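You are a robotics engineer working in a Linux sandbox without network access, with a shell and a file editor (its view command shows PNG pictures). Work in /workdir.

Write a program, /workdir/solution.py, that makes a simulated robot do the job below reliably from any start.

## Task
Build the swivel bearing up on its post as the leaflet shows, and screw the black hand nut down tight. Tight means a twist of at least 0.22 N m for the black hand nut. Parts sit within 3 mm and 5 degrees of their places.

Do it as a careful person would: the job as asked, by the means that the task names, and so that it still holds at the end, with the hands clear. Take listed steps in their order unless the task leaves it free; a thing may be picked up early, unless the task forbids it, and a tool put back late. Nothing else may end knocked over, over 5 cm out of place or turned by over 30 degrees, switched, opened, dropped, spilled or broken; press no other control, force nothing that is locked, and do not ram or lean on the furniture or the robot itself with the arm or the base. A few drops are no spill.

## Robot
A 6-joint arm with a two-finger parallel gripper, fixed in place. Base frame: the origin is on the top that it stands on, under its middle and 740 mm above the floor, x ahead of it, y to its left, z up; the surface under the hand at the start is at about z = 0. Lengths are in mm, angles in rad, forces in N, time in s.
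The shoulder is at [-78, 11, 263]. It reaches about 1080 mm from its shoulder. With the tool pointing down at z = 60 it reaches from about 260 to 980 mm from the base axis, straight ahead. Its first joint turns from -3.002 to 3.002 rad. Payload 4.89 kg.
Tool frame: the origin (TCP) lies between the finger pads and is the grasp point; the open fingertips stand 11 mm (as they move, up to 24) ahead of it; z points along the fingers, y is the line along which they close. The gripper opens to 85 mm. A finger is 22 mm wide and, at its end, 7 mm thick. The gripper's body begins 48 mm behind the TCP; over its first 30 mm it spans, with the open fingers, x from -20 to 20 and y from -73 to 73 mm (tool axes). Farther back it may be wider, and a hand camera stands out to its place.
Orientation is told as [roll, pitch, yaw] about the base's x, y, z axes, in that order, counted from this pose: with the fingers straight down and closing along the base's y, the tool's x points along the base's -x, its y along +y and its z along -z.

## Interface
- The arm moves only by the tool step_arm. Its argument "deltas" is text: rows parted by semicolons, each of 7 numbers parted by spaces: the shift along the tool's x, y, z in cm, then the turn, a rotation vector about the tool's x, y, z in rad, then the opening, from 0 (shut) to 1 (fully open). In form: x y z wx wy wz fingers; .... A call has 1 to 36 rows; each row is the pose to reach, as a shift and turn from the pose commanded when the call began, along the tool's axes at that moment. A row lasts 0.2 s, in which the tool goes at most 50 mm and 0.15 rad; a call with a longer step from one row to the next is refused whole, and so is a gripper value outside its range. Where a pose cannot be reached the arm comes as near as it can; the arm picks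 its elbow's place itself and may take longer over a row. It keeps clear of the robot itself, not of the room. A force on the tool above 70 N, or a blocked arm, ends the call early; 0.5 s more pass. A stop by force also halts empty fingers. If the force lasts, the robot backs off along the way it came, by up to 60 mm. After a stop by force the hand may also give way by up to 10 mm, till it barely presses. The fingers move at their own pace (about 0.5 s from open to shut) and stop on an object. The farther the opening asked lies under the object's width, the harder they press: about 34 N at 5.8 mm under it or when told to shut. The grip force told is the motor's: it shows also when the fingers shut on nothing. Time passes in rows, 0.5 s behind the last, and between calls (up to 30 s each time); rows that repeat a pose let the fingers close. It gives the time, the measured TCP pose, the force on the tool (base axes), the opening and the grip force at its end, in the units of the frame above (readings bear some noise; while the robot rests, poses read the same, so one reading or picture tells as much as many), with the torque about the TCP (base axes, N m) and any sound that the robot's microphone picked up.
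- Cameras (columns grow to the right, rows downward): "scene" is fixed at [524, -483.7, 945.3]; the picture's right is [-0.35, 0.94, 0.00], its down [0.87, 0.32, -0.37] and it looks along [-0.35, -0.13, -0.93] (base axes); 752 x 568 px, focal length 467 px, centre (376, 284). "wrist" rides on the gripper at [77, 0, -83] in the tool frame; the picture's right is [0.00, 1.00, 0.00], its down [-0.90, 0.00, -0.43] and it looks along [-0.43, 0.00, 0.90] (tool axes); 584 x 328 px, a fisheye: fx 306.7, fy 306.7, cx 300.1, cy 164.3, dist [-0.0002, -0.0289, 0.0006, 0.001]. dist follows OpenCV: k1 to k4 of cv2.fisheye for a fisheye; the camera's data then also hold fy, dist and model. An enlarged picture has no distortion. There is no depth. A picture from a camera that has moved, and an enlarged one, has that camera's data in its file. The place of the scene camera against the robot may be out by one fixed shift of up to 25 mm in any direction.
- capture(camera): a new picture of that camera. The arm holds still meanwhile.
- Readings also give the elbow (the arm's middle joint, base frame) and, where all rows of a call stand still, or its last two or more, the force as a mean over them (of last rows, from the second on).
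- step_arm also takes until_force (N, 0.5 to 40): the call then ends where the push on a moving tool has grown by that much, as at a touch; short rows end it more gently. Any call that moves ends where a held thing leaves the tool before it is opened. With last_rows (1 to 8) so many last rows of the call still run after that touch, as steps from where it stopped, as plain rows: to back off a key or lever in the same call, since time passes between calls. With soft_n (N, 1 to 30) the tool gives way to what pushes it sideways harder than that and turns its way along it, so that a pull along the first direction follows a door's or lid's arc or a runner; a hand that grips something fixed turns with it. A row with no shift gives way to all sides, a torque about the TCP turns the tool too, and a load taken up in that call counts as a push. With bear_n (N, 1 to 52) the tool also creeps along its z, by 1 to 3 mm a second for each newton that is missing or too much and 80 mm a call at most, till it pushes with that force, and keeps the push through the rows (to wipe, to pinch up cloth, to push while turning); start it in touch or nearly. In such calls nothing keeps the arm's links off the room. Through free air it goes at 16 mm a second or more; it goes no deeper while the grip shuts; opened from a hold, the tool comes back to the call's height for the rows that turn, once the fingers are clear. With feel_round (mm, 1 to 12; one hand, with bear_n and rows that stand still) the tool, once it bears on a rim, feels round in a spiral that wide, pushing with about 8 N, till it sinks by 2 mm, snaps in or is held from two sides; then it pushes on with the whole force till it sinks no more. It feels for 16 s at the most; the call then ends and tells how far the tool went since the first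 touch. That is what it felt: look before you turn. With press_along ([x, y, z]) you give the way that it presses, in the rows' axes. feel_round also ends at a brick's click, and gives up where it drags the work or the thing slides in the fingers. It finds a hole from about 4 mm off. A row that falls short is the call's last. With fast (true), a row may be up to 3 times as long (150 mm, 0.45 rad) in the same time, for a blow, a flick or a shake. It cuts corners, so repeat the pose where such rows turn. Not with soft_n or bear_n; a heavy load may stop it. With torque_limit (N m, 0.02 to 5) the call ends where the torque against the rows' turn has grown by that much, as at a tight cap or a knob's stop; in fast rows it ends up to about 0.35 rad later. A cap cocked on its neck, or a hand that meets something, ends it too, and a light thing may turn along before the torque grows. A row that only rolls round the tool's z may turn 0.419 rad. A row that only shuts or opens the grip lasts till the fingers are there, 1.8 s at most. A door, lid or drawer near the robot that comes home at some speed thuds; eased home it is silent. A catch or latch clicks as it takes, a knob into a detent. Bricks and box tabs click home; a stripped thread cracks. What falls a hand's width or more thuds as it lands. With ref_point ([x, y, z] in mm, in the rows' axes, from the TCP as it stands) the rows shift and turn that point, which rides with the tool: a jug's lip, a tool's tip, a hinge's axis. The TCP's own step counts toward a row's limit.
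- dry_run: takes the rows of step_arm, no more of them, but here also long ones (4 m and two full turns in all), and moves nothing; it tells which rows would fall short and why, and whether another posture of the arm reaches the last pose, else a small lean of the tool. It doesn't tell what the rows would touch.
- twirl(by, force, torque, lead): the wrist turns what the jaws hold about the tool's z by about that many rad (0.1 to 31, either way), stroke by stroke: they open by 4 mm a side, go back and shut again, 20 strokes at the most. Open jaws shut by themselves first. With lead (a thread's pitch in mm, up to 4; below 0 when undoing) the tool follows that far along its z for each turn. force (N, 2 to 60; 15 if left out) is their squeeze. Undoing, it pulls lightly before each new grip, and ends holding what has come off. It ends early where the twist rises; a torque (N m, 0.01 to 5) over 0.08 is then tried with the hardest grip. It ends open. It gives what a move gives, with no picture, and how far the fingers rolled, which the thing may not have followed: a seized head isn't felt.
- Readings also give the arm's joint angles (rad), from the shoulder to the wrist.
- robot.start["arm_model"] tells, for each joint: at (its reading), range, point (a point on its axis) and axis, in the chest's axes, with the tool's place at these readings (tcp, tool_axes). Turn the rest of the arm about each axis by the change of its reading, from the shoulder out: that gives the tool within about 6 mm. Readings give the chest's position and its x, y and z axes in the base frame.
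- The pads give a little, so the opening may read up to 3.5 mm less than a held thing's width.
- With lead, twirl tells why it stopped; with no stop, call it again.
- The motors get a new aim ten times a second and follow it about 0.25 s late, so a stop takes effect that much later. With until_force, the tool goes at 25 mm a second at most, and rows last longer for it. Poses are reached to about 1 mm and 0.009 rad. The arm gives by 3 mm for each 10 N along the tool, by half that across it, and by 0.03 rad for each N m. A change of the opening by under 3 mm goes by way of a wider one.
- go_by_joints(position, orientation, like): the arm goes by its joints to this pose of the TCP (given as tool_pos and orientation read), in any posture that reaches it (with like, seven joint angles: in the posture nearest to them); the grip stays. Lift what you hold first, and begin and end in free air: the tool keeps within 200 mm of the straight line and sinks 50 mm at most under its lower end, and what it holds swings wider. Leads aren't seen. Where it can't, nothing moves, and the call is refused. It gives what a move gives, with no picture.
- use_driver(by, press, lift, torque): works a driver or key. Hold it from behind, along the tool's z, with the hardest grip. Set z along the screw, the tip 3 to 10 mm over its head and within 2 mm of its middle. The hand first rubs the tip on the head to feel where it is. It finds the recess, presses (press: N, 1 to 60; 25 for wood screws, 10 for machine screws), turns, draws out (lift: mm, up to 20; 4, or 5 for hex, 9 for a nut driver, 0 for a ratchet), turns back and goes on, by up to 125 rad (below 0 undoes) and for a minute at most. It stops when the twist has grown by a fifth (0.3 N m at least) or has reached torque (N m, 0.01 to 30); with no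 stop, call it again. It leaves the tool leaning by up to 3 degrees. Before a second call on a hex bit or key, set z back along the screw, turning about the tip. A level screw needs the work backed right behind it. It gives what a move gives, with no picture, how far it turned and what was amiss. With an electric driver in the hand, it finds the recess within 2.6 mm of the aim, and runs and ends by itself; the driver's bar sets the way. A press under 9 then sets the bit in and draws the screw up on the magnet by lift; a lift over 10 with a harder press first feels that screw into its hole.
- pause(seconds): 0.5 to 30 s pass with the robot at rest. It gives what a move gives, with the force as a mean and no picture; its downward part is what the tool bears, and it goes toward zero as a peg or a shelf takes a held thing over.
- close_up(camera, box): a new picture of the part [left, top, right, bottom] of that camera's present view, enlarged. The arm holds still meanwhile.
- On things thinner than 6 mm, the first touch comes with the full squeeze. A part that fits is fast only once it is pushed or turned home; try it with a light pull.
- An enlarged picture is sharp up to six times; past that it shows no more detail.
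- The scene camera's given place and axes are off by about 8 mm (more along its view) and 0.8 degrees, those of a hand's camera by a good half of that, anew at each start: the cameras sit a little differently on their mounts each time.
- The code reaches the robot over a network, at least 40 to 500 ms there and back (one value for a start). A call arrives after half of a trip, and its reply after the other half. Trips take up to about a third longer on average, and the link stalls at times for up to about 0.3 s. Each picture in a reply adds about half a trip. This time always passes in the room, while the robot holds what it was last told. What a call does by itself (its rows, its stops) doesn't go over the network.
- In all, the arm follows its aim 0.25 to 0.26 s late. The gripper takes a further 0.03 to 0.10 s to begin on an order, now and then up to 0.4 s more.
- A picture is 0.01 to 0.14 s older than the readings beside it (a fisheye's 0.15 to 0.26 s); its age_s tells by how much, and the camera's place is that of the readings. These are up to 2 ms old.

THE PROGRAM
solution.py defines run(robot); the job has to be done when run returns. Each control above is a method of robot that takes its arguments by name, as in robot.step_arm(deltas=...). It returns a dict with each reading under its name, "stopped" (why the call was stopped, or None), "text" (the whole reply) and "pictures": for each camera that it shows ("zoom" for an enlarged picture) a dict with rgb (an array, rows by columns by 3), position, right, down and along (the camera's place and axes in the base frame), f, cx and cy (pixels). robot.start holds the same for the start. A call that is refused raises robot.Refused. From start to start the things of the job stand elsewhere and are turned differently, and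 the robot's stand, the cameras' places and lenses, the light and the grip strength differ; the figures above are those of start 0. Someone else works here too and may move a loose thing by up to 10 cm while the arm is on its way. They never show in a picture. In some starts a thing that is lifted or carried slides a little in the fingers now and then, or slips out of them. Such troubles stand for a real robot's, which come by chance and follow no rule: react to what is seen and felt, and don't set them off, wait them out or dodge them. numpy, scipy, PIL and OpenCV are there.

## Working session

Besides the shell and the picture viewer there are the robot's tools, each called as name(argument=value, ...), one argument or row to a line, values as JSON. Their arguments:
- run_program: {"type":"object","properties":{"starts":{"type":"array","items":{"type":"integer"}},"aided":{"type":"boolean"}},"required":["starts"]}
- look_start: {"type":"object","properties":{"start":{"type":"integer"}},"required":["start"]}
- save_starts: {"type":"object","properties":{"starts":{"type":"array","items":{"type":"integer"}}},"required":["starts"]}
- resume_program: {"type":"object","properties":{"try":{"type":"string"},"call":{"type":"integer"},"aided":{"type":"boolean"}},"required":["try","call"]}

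Start 0 reads:
t: 0.0
tool_pos: [-103.4, -374.5, 370.0]
orientation: [-0.002, 0.0, 0.0]
ft_force: [-0.7, 0.9, 1.0]
wrist_torque: [-0.01, 0.0, -0.02]
width: 85.2
grasp_force: 0.0
joint angles: [1.494, -1.66, 0.0, 1.501, -0.161, 1.571, 1.492]
elbow: [22.6, -418.0, 227.2]
chest position: [-0.0, -0.0, 262.9]
chest axes: [[1.0, 0.0004, 0.0], [-0.0004, 1.0, 0.0], [0.0, 0.0, 1.0]]
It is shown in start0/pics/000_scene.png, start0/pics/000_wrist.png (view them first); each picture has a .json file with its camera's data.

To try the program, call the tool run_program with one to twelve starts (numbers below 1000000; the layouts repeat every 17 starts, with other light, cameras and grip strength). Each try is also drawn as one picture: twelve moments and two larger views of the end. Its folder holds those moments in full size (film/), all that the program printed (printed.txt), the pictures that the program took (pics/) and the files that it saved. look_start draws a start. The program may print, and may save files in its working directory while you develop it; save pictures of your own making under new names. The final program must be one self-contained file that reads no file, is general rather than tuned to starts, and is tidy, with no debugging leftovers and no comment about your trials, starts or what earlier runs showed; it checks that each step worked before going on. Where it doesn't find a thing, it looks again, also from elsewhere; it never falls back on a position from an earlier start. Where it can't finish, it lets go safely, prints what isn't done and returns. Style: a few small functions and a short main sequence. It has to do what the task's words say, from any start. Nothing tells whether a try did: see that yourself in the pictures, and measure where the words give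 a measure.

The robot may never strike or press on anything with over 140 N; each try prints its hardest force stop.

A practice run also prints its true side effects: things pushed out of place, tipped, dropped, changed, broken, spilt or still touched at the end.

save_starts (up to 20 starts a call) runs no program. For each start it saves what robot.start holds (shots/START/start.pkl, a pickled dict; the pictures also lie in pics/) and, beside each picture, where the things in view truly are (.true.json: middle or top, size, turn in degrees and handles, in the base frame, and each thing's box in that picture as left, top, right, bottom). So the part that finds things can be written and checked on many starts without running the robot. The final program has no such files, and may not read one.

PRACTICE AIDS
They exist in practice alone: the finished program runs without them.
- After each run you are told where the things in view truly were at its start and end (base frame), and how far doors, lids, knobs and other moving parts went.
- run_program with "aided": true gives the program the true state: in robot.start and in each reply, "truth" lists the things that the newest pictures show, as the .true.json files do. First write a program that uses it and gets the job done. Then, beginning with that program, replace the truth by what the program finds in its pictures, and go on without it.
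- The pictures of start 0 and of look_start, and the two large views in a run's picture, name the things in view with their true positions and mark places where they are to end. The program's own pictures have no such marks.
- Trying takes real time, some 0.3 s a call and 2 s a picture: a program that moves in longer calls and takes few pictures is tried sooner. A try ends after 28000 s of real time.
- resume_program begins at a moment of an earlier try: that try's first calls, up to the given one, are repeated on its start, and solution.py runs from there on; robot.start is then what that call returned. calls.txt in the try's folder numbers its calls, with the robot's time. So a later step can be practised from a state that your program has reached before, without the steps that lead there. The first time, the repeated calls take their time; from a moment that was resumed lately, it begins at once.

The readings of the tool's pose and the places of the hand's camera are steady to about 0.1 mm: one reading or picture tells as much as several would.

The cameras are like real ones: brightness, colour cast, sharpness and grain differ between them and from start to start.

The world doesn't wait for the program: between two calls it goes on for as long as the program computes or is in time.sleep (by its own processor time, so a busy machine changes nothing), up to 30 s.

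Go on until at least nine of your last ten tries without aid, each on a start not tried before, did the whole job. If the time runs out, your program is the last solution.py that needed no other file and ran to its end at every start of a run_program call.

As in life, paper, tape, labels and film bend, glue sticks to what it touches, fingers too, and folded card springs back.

```bash
cd /workdir; ls -laR . | head -50; cat start0/pics/*.json; nproc; free -g; python3 -c "import cv2, numpy, scipy; print(cv2.__version__, numpy.__version__, scipy.__version__)"
```

```text
.:
total 16
drwxr-xr-x  4 agent agent 4096 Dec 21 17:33 .
drwxr-xr-x 22 root  root  4096 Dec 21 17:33 ..
drwxr-xr-x  2 agent agent 4096 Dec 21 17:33 pics
drwxr-xr-x  3 agent agent 4096 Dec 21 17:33 start0

./pics:
total 8
drwxr-xr-x 2 agent agent 4096 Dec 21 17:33 .
drwxr-xr-x 4 agent agent 4096 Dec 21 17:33 ..

./start0:
total 12
drwxr-xr-x 3 agent agent 4096 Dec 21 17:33 .
drwxr-xr-x 4 agent agent 4096 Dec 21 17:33 ..
drwxr-xr-x 2 agent agent 4096 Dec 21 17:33 pics

./start0/pics:
total 796
drwxr-xr-x 2 agent agent   4096 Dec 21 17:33 .
drwxr-xr-x 3 agent agent   4096 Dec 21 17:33 ..
-rw-r--r-- 1 agent agent    192 Jan  1  1970 000_scene.json
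-rw-r--r-- 1 agent agent 552952 Jan  1  1970 000_scene.png
-rw-r--r-- 1 agent agent    270 Jan  1  1970 000_wrist.json
-rw-r--r-- 1 agent agent 242209 Jan  1  1970 000_wrist.png
{"position": [524.0, -483.7, 945.3], "right": [-0.35, 0.9367, 0.0], "down": [0.8689, 0.3246, -0.3737], "along": [-0.35, -0.1308, -0.9276], "f": 467.0, "cx": 376.0, "cy": 284.0, "age_s": 0.128}{"position": [-180.9, -374.9, 452.4], "right": [-0.0017, 1.0, 0.0007], "down": [0.9021, 0.0012, 0.4317], "along": [0.4317, 0.0013, -0.9021], "f": 306.7, "cx": 300.1, "cy": 164.3, "fy": 306.7, "dist": [-0.0002, -0.0289, 0.0006, 0.001], "model": "fisheye", "age_s": 0.227}2
               total        used        free      shared  buff/cache   available
Mem:               3           0           3           0           0           3
Swap:              0           0           0
4.12.0 2.3.5 1.16.1
```

View /workdir/start0/pics/000_scene.png

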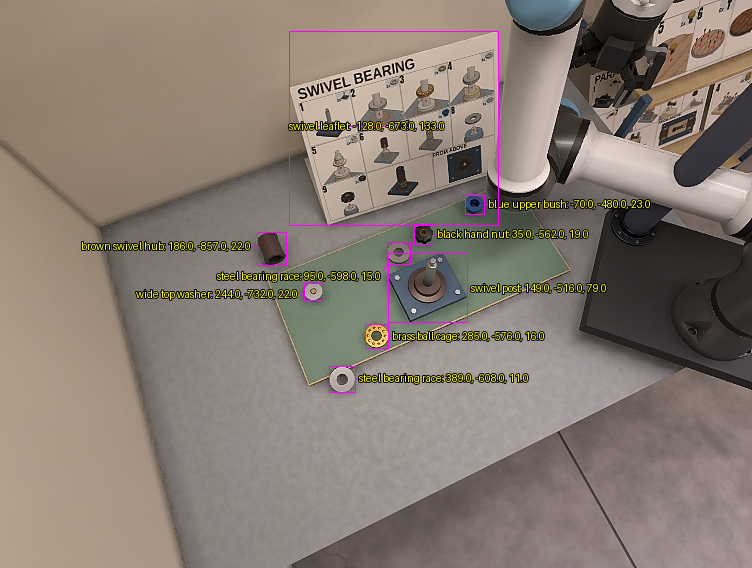

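View /workdir/start0/pics/000_wrist.png

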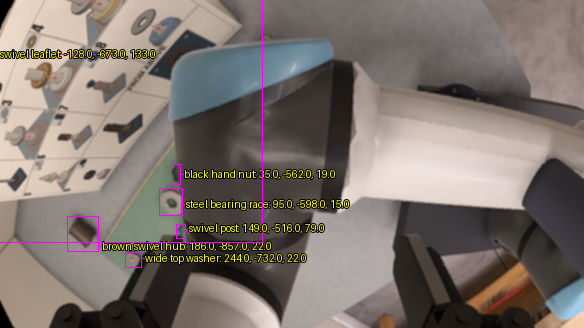

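save_starts(
  starts=[0,1,2,3,4,5,6,7,8,9,10,11,12,13,14,15,16],
)

```text
shots/0: start.pkl, pics/000_scene.true.json, pics/000_wrist.true.json
shots/1: start.pkl, pics/000_scene.true.json, pics/000_wrist.true.json
shots/2: start.pkl, pics/000_scene.true.json, pics/000_wrist.true.json
shots/3: start.pkl, pics/000_scene.true.json, pics/000_wrist.true.json
shots/4: start.pkl, pics/000_scene.true.json, pics/000_wrist.true.json
shots/5: start.pkl, pics/000_scene.true.json, pics/000_wrist.true.json
shots/6: start.pkl, pics/000_scene.true.json, pics/000_wrist.true.json
shots/7: start.pkl, pics/000_scene.true.json, pics/000_wrist.true.json
shots/8: start.pkl, pics/000_scene.true.json, pics/000_wrist.true.json
shots/9: start.pkl, pics/000_scene.true.json, pics/000_wrist.true.json
shots/10: start.pkl, pics/000_scene.true.json, pics/000_wrist.true.json
shots/11: start.pkl, pics/000_scene.true.json, pics/000_wrist.true.json
shots/12: start.pkl, pics/000_scene.true.json, pics/000_wrist.true.json
shots/13: start.pkl, pics/000_scene.true.json, pics/000_wrist.true.json
shots/14: start.pkl, pics/000_scene.true.json, pics/000_wrist.true.json
shots/15: start.pkl, pics/000_scene.true.json, pics/000_wrist.true.json
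shots/16: start.pkl, pics/000_scene.true.json, pics/000_wrist.true.json
```

```bash
cd /workdir; cat > solution.py <<'E'
import numpy as np, cv2
def run(robot):
    s = robot.start
    for k,v in s.items():
        if k!='pictures': print(k, v)
    for i,box in enumerate([[280,25,510,230],[290,80,400,170],[390,50,500,140],[300,140,410,230],[400,110,510,200],[380,240,480,330],[250,220,350,310],[320,310,420,400],[400,180,500,260]]):
        r = robot.close_up(camera='scene', box=box)
        p = r['pictures']['zoom']
        print({k:v for k,v in p.items() if k!='rgb'}, p['rgb'].shape)
    print(r['text']); print(r.keys())
E
```

```text
(no output)
```

run_program(
  starts=[0],
  aided=true,
)

```text
start 0: the program ran to its end; ended at 5 s after 9 calls; force stops 0; side effects: none; picture: runs/002_start0/film.png
truly, at the start (base frame, mm): steel bearing race middle [95.0, -598.0, 15.0], turned 144.0 degrees; brass ball cage middle [285.0, -576.0, 16.0], turned 73.0 degrees; steel bearing race middle [389.0, -608.0, 11.0], turned 161.0 degrees; brown swivel hub middle [186.0, -857.0, 22.0], turned 135.0 degrees; blue upper bush middle [-70.0, -480.0, 23.0], turned -63.0 degrees; wide top washer middle [244.0, -732.0, 22.0], turned -45.0 degrees; black hand nut middle [35.0, -562.0, 19.0], turned 118.0 degrees; swivel leaflet middle [-128.0, -673.0, 133.0], turned 130.0 degrees; swivel post middle [149.0, -516.0, 79.0], turned 135.0 degrees
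truly, at the end (base frame, mm): steel bearing race middle [95.0, -598.0, 15.0], turned 144.0 degrees; brass ball cage middle [285.0, -576.0, 16.0], turned 73.0 degrees; steel bearing race middle [389.0, -608.0, 11.0], turned 161.0 degrees; brown swivel hub middle [186.0, -857.0, 22.0], turned 135.0 degrees; blue upper bush middle [-70.0, -480.0, 23.0], turned -63.0 degrees; wide top washer middle [244.0, -732.0, 22.0], turned -45.0 degrees; black hand nut middle [35.0, -562.0, 19.0], turned 118.0 degrees; swivel leaflet middle [-128.0, -673.0, 133.0], turned 130.0 degrees; swivel post middle [149.0, -516.0, 79.0], turned 135.0 degrees
-374.2, 107.1], 'tool_axes': [[-1.0, -0.0004, -0.0001], [-0.0004, 1.0, -0.0009], [0.0001, -0.0009, -1.0]]}
{'position': array([ 524. , -483.7,  945.3]), 'right': array([-0.35  ,  0.9367,  0.    ]), 'down': array([ 0.8689,  0.3246, -0.3737]), 'along': array([-0.35  , -0.1308, -0.9276]), 'f': 1293.9, 'cx': 323.4, 'cy': 717.6, 'age_s': 0.108} (568, 752, 3)
{'position': array([ 524. , -483.7,  945.3]), 'right': array([-0.35  ,  0.9367,  0.    ]), 'down': array([ 0.8689,  0.3246, -0.3737]), 'along': array([-0.35  , -0.1308, -0.9276]), 'f': 2947.2, 'cx': 571.6, 'cy': 1287.5, 'age_s': 0.118} (568, 752, 3)
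{'position': array([ 524. , -483.7,  945.3]), 'right': array([-0.35  ,  0.9367,  0.    ]), 'down': array([ 0.8689,  0.3246, -0.3737]), 'along': array([-0.35  , -0.1308, -0.9276]), 'f': 2947.2, 'cx': -59.5, 'cy': 1476.8, 'age_s': 0.136} (568, 752, 3)
{'position': array([ 524. , -483.7,  945.3]), 'right': array([-0.35  ,  0.9367,  0.    ]), 'down': array([ 0.8689,  0.3246, -0.3737]), 'along': array([-0.35  , -0.1308, -0.9276]), 'f': 2947.2, 'cx': 508.5, 'cy': 908.8, 'age_s': 0.126} (568, 752, 3)
{'position': array([ 524. , -483.7,  945.3]), 'right': array([-0.35  ,  0.9367,  0.    ]), 'down': array([ 0.8689,  0.3246, -0.3737]), 'along': array([-0.35  , -0.1308, -0.9276]), 'f': 2947.2, 'cx': -122.6, 'cy': 1098.1, 'age_s': 0.113} (568, 752, 3)
{'position': array([ 524. , -483.7,  945.3]), 'right': array([-0.35  ,  0.9367,  0.    ]), 'down': array([ 0.8689,  0.3246, -0.3737]), 'along': array([-0.35  , -0.1308, -0.9276]), 'f': 2947.2, 'cx': 35.2, 'cy': 277.7, 'age_s': 0.137} (568, 752, 3)
{'position': array([ 524. , -483.7,  945.3]), 'right': array([-0.35  ,  0.9367,  0.    ]), 'down': array([ 0.8689,  0.3246, -0.3737]), 'along': array([-0.35  , -0.1308, -0.9276]), 'f': 2947.2, 'cx': 855.6, 'cy': 403.9, 'age_s': 0.124} (568, 752, 3)
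{'position': array([ 524. , -483.7,  945.3]), 'right': array([-0.35  ,  0.9367,  0.    ]), 'down': array([ 0.8689,  0.3246, -0.3737]), 'along': array([-0.35  , -0.1308, -0.9276]), 'f': 2947.2, 'cx': 413.9, 'cy': -164.1, 'age_s': 0.125} (568, 752, 3)
{'position': array([ 524. , -483.7,  945.3]), 'right': array([-0.35  ,  0.9367,  0.    ]), 'down': array([ 0.8689,  0.3246, -0.3737]), 'along': array([-0.35  , -0.1308, -0.9276]), 'f': 3315.7, 'cx': -149.4, 'cy': 738.4, 'age_s': 0.122} (568, 752, 3)
7.10 times; it has an f, cx and cy of its own
dict_keys(['stopped', 'text', '7.10 times; it has an f, cx and cy of its own', 'truth', 'pictures'])
```

```bash
cd /workdir; ls -R runs; cat runs/002_start0/printed.txt | head -30; cat shots/0/pics/000_scene.true.json
```

```text
runs:
002_start0

runs/002_start0:
calls.txt
film
film.png
pics
printed.txt
solution.py

runs/002_start0/film:
00_0s.png
01_0s.png
02_0s.png
03_0s.png
04_0s.png
05_0s.png
06_5s.png
07_5s.png
08_5s.png
09_5s.png
10_5s.png
11_5s.png

runs/002_start0/pics:
000_scene.json
000_scene.png
000_wrist.json
000_wrist.png
001_zoom.json
001_zoom.png
002_zoom.json
002_zoom.png
003_zoom.json
003_zoom.png
004_zoom.json
004_zoom.png
005_zoom.json
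005_zoom.png
006_zoom.json
006_zoom.png
007_zoom.json
007_zoom.png
008_zoom.json
008_zoom.png
009_zoom.json
009_zoom.png
stopped None
text t: 0.0
tool_pos: [-103.4, -374.5, 370.0]
orientation: [-0.002, 0.0, 0.0]
ft_force: [-0.7, 0.9, 1.0]
wrist_torque: [-0.01, 0.0, -0.02]
width: 85.2
grasp_force: 0.0
joint angles: [1.494, -1.66, 0.0, 1.501, -0.161, 1.571, 1.492]
elbow: [22.6, -418.0, 227.2]
chest position: [-0.0, -0.0, 262.9]
chest axes: [[1.0, 0.0004, 0.0], [-0.0004, 1.0, 0.0], [0.0, 0.0, 1.0]]
t 0.0
tool_pos [-103.4, -374.5, 370.0]
orientation [-0.002, 0.0, 0.0]
ft_force [-0.7, 0.9, 1.0]
wrist_torque [-0.01, 0.0, -0.02]
width 85.2
grasp_force 0.0
joint angles [1.494, -1.66, 0.0, 1.501, -0.161, 1.571, 1.492]
elbow [22.6, -418.0, 227.2]
chest position [-0.0, -0.0, 262.9]
chest axes [[1.0, 0.0004, 0.0], [-0.0004, 1.0, 0.0], [0.0, 0.0, 1.0]]
truth [{'name': 'steel bearing race', 'centre': [95.0, -598.0, 15.0], 'size': [50.0, 50.0, 8.0], 'yaw': 144.0, 'tilt': 0, 'foot_top_z': [11.0, 19.0]}, {'name': 'brass ball cage', 'centre': [285.0, -576.0, 16.0], 'size': [48.0, 48.0, 9.0], 'yaw': 73.0, 'tilt': 0, 'foot_top_z': [11.0, 20.0]}, {'name': 'steel bearing race', 'centre': [389.0, -608.0, 11.0], 'size': [50.0, 50.0, 8.0], 'yaw': 161.0, 'tilt': 17, 'foot_top_z': [-3.0, 24.0]}, {'name': 'brown swivel hub', 'centre': [186.0, -857.0, 22.0], 'size': [44.0, 44.0, 56.0], 'yaw': 135.0, 'tilt': 90, 'foot_top_z': [-8.0, 52.0]}, {'name': 'blue upper bush', 'centre': [-70.0, -480.0, 23.0], 'size': [42.0, 42.0, 24.0], 'yaw': -63.0, 'tilt': 0, 'foot_top_z': [11.0, 35.0]}, {'name': 'wide top washer', 'centre': [244.0, -732.0, 22.0], 'size': [38.0, 38.0, 3.0], 'yaw': -45.0, 'tilt': 0, 'foot_top_z': [20.0, 23.0]}, {'name': 'black hand nut', 'centre': [35.0, -562.0, 19.0], 'size': [40.0, 40.0, 16.0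], 'yaw': 118.0, 'tilt': 0, 'foot_top_z': [11.0, 27.0]}, {'name': 'swivel leaflet', 'centre': [-128.0, -673.0, 133.0], 'size': [420.0, 193.0, 265.0], 'yaw': 130.0, 'tilt': 0, 'foot_top_z': [0.0, 265.0]}, {'name': 'swivel post', 'centre': [149.0, -516.0, 79.0], 'size': [130.0, 110.0, 136.0], 'yaw': 135.0, 'tilt': 0, 'foot_top_z': [11.0, 147.0]}]
arm_model {'at': [1.4933, -1.65998, 0.0, 1.50046, -0.1604, 1.57097, 1.49295], 'range': [[-2.96706, 2.96706], [-1.65806, 1.95477], [0.0, 0.0], [0.03491, 2.86234], [-1.15192, 4.76475], [-2.96706, 2.96706], [-3.05433, 3.05433]], 'point': [[60.0, 0.0, 0.0], [-77.6, 10.7, 0.0], [-77.6, 10.7, 0.0], [20.3, -421.5, -37.8], [15.5, -483.5, 349.2], [-111.2, -473.7, 349.2], [-103.4, -374.1, 249.1]], 'axis': [[0.0, 0.0, 1.0], [-0.997, 0.0774, 0.0], [0.0, 0.0, 0.0], [-0.997, 0.0774, 0.0], [0.997, -0.0774, 0.0], [-0.0774, -0.997, 0.0009], [0.0001, -0.0009, -1.0]], 'slides': [False, False, False, False, False, False, False], 'tcp': [-103.4, -374.2, 107.1], 'tool_axes': [[-1.0, -0.0004, -0.0001], [-0.0004, 1.0, -0.0009], [0.0001, -0.0009, -1.0]]}
{'position': array([ 524. , -483.7,  945.3]), 'right': array([-0.35  ,  0.9367,  0.    ]), 'down': array([ 0.8689,  0.3246, -0.3737]), 'along': array([-0.35  , -0.1308, -0.9276]), 'f': 1293.9, 'cx': 323.4, 'cy': 717.6, 'age_s': 0.108} (568, 752, 3)
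{'position': array([ 524. , -483.7,  945.3]), 'right': array([-0.35  ,  0.9367,  0.    ]), 'down': array([ 0.8689,  0.3246, -0.3737]), 'along': array([-0.35  , -0.1308, -0.9276]), 'f': 2947.2, 'cx': 571.6, 'cy': 1287.5, 'age_s': 0.118} (568, 752, 3)
{'position': array([ 524. , -483.7,  945.3]), 'right': array([-0.35  ,  0.9367,  0.    ]), 'down': array([ 0.8689,  0.3246, -0.3737]), 'along': array([-0.35  , -0.1308, -0.9276]), 'f': 2947.2, 'cx': -59.5, 'cy': 1476.8, 'age_s': 0.136} (568, 752, 3)
{'position': array([ 524. , -483.7,  945.3]), 'right': array([-0.35  ,  0.9367,  0.    ]), 'down': array([ 0.8689,  0.3246, -0.3737]), 'along': array([-0.35  , -0.1308, -0.9276]), 'f': 2947.2, 'cx': 508.5, 'cy': 908.8, 'age_s': 0.126} (568, 752, 3)
{'position': array([ 524. , -483.7,  945.3]), 'right': array([-0.35  ,  0.9367,  0.    ]), 'down': array([ 0.8689,  0.3246, -0.3737]), 'along': array([-0.35  , -0.1308, -0.9276]), 'f': 2947.2, 'cx': -122.6, 'cy': 1098.1, 'age_s': 0.113} (568, 752, 3)
{"time_s": 0.0, "things": [{"name": "steel bearing race", "centre": [95.0, -598.0, 15.0], "size": [50.0, 50.0, 8.0], "yaw": 144.0, "tilt": 0, "foot_top_z": [11.0, 19.0], "box": [387, 242, 410, 264]}, {"name": "brass ball cage", "centre": [285.0, -576.0, 16.0], "size": [48.0, 48.0, 9.0], "yaw": 73.0, "tilt": 0, "foot_top_z": [11.0, 20.0], "box": [365, 324, 388, 348]}, {"name": "steel bearing race", "centre": [389.0, -608.0, 11.0], "size": [50.0, 50.0, 8.0], "yaw": 161.0, "tilt": 17, "foot_top_z": [-3.0, 24.0], "box": [329, 366, 355, 392]}, {"name": "brown swivel hub", "centre": [186.0, -857.0, 22.0], "size": [44.0, 44.0, 56.0], "yaw": 135.0, "tilt": 90, "foot_top_z": [-8.0, 52.0], "box": [257, 232, 286, 265]}, {"name": "blue upper bush", "centre": [-70.0, -480.0, 23.0], "size": [42.0, 42.0,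 24.0], "yaw": -63.0, "tilt": 0, "foot_top_z": [11.0, 35.0], "box": [465, 195, 484, 214]}, {"name": "wide top washer", "centre": [244.0, -732.0, 22.0], "size": [38.0, 38.0, 3.0], "yaw": -45.0, "tilt": 0, "foot_top_z": [20.0, 23.0], "box": [304, 283, 323, 300]}, {"name": "black hand nut", "centre": [35.0, -562.0, 19.0], "size": [40.0, 40.0, 16.0], "yaw": 118.0, "tilt": 0, "foot_top_z": [11.0, 27.0], "box": [414, 224, 433, 244]}, {"name": "swivel leaflet", "centre": [-128.0, -673.0, 133.0], "size": [420.0, 193.0, 265.0], "yaw": 130.0, "tilt": 0, "foot_top_z": [0.0, 265.0], "box": [289, 31, 498, 225]}, {"name": "swivel post", "centre": [149.0, -516.0, 79.0], "size": [130.0, 110.0, 136.0], "yaw": 135.0, "tilt": 0, "foot_top_z": [11.0, 147.0], "box": [388, 253, 467, 322]}]}
```

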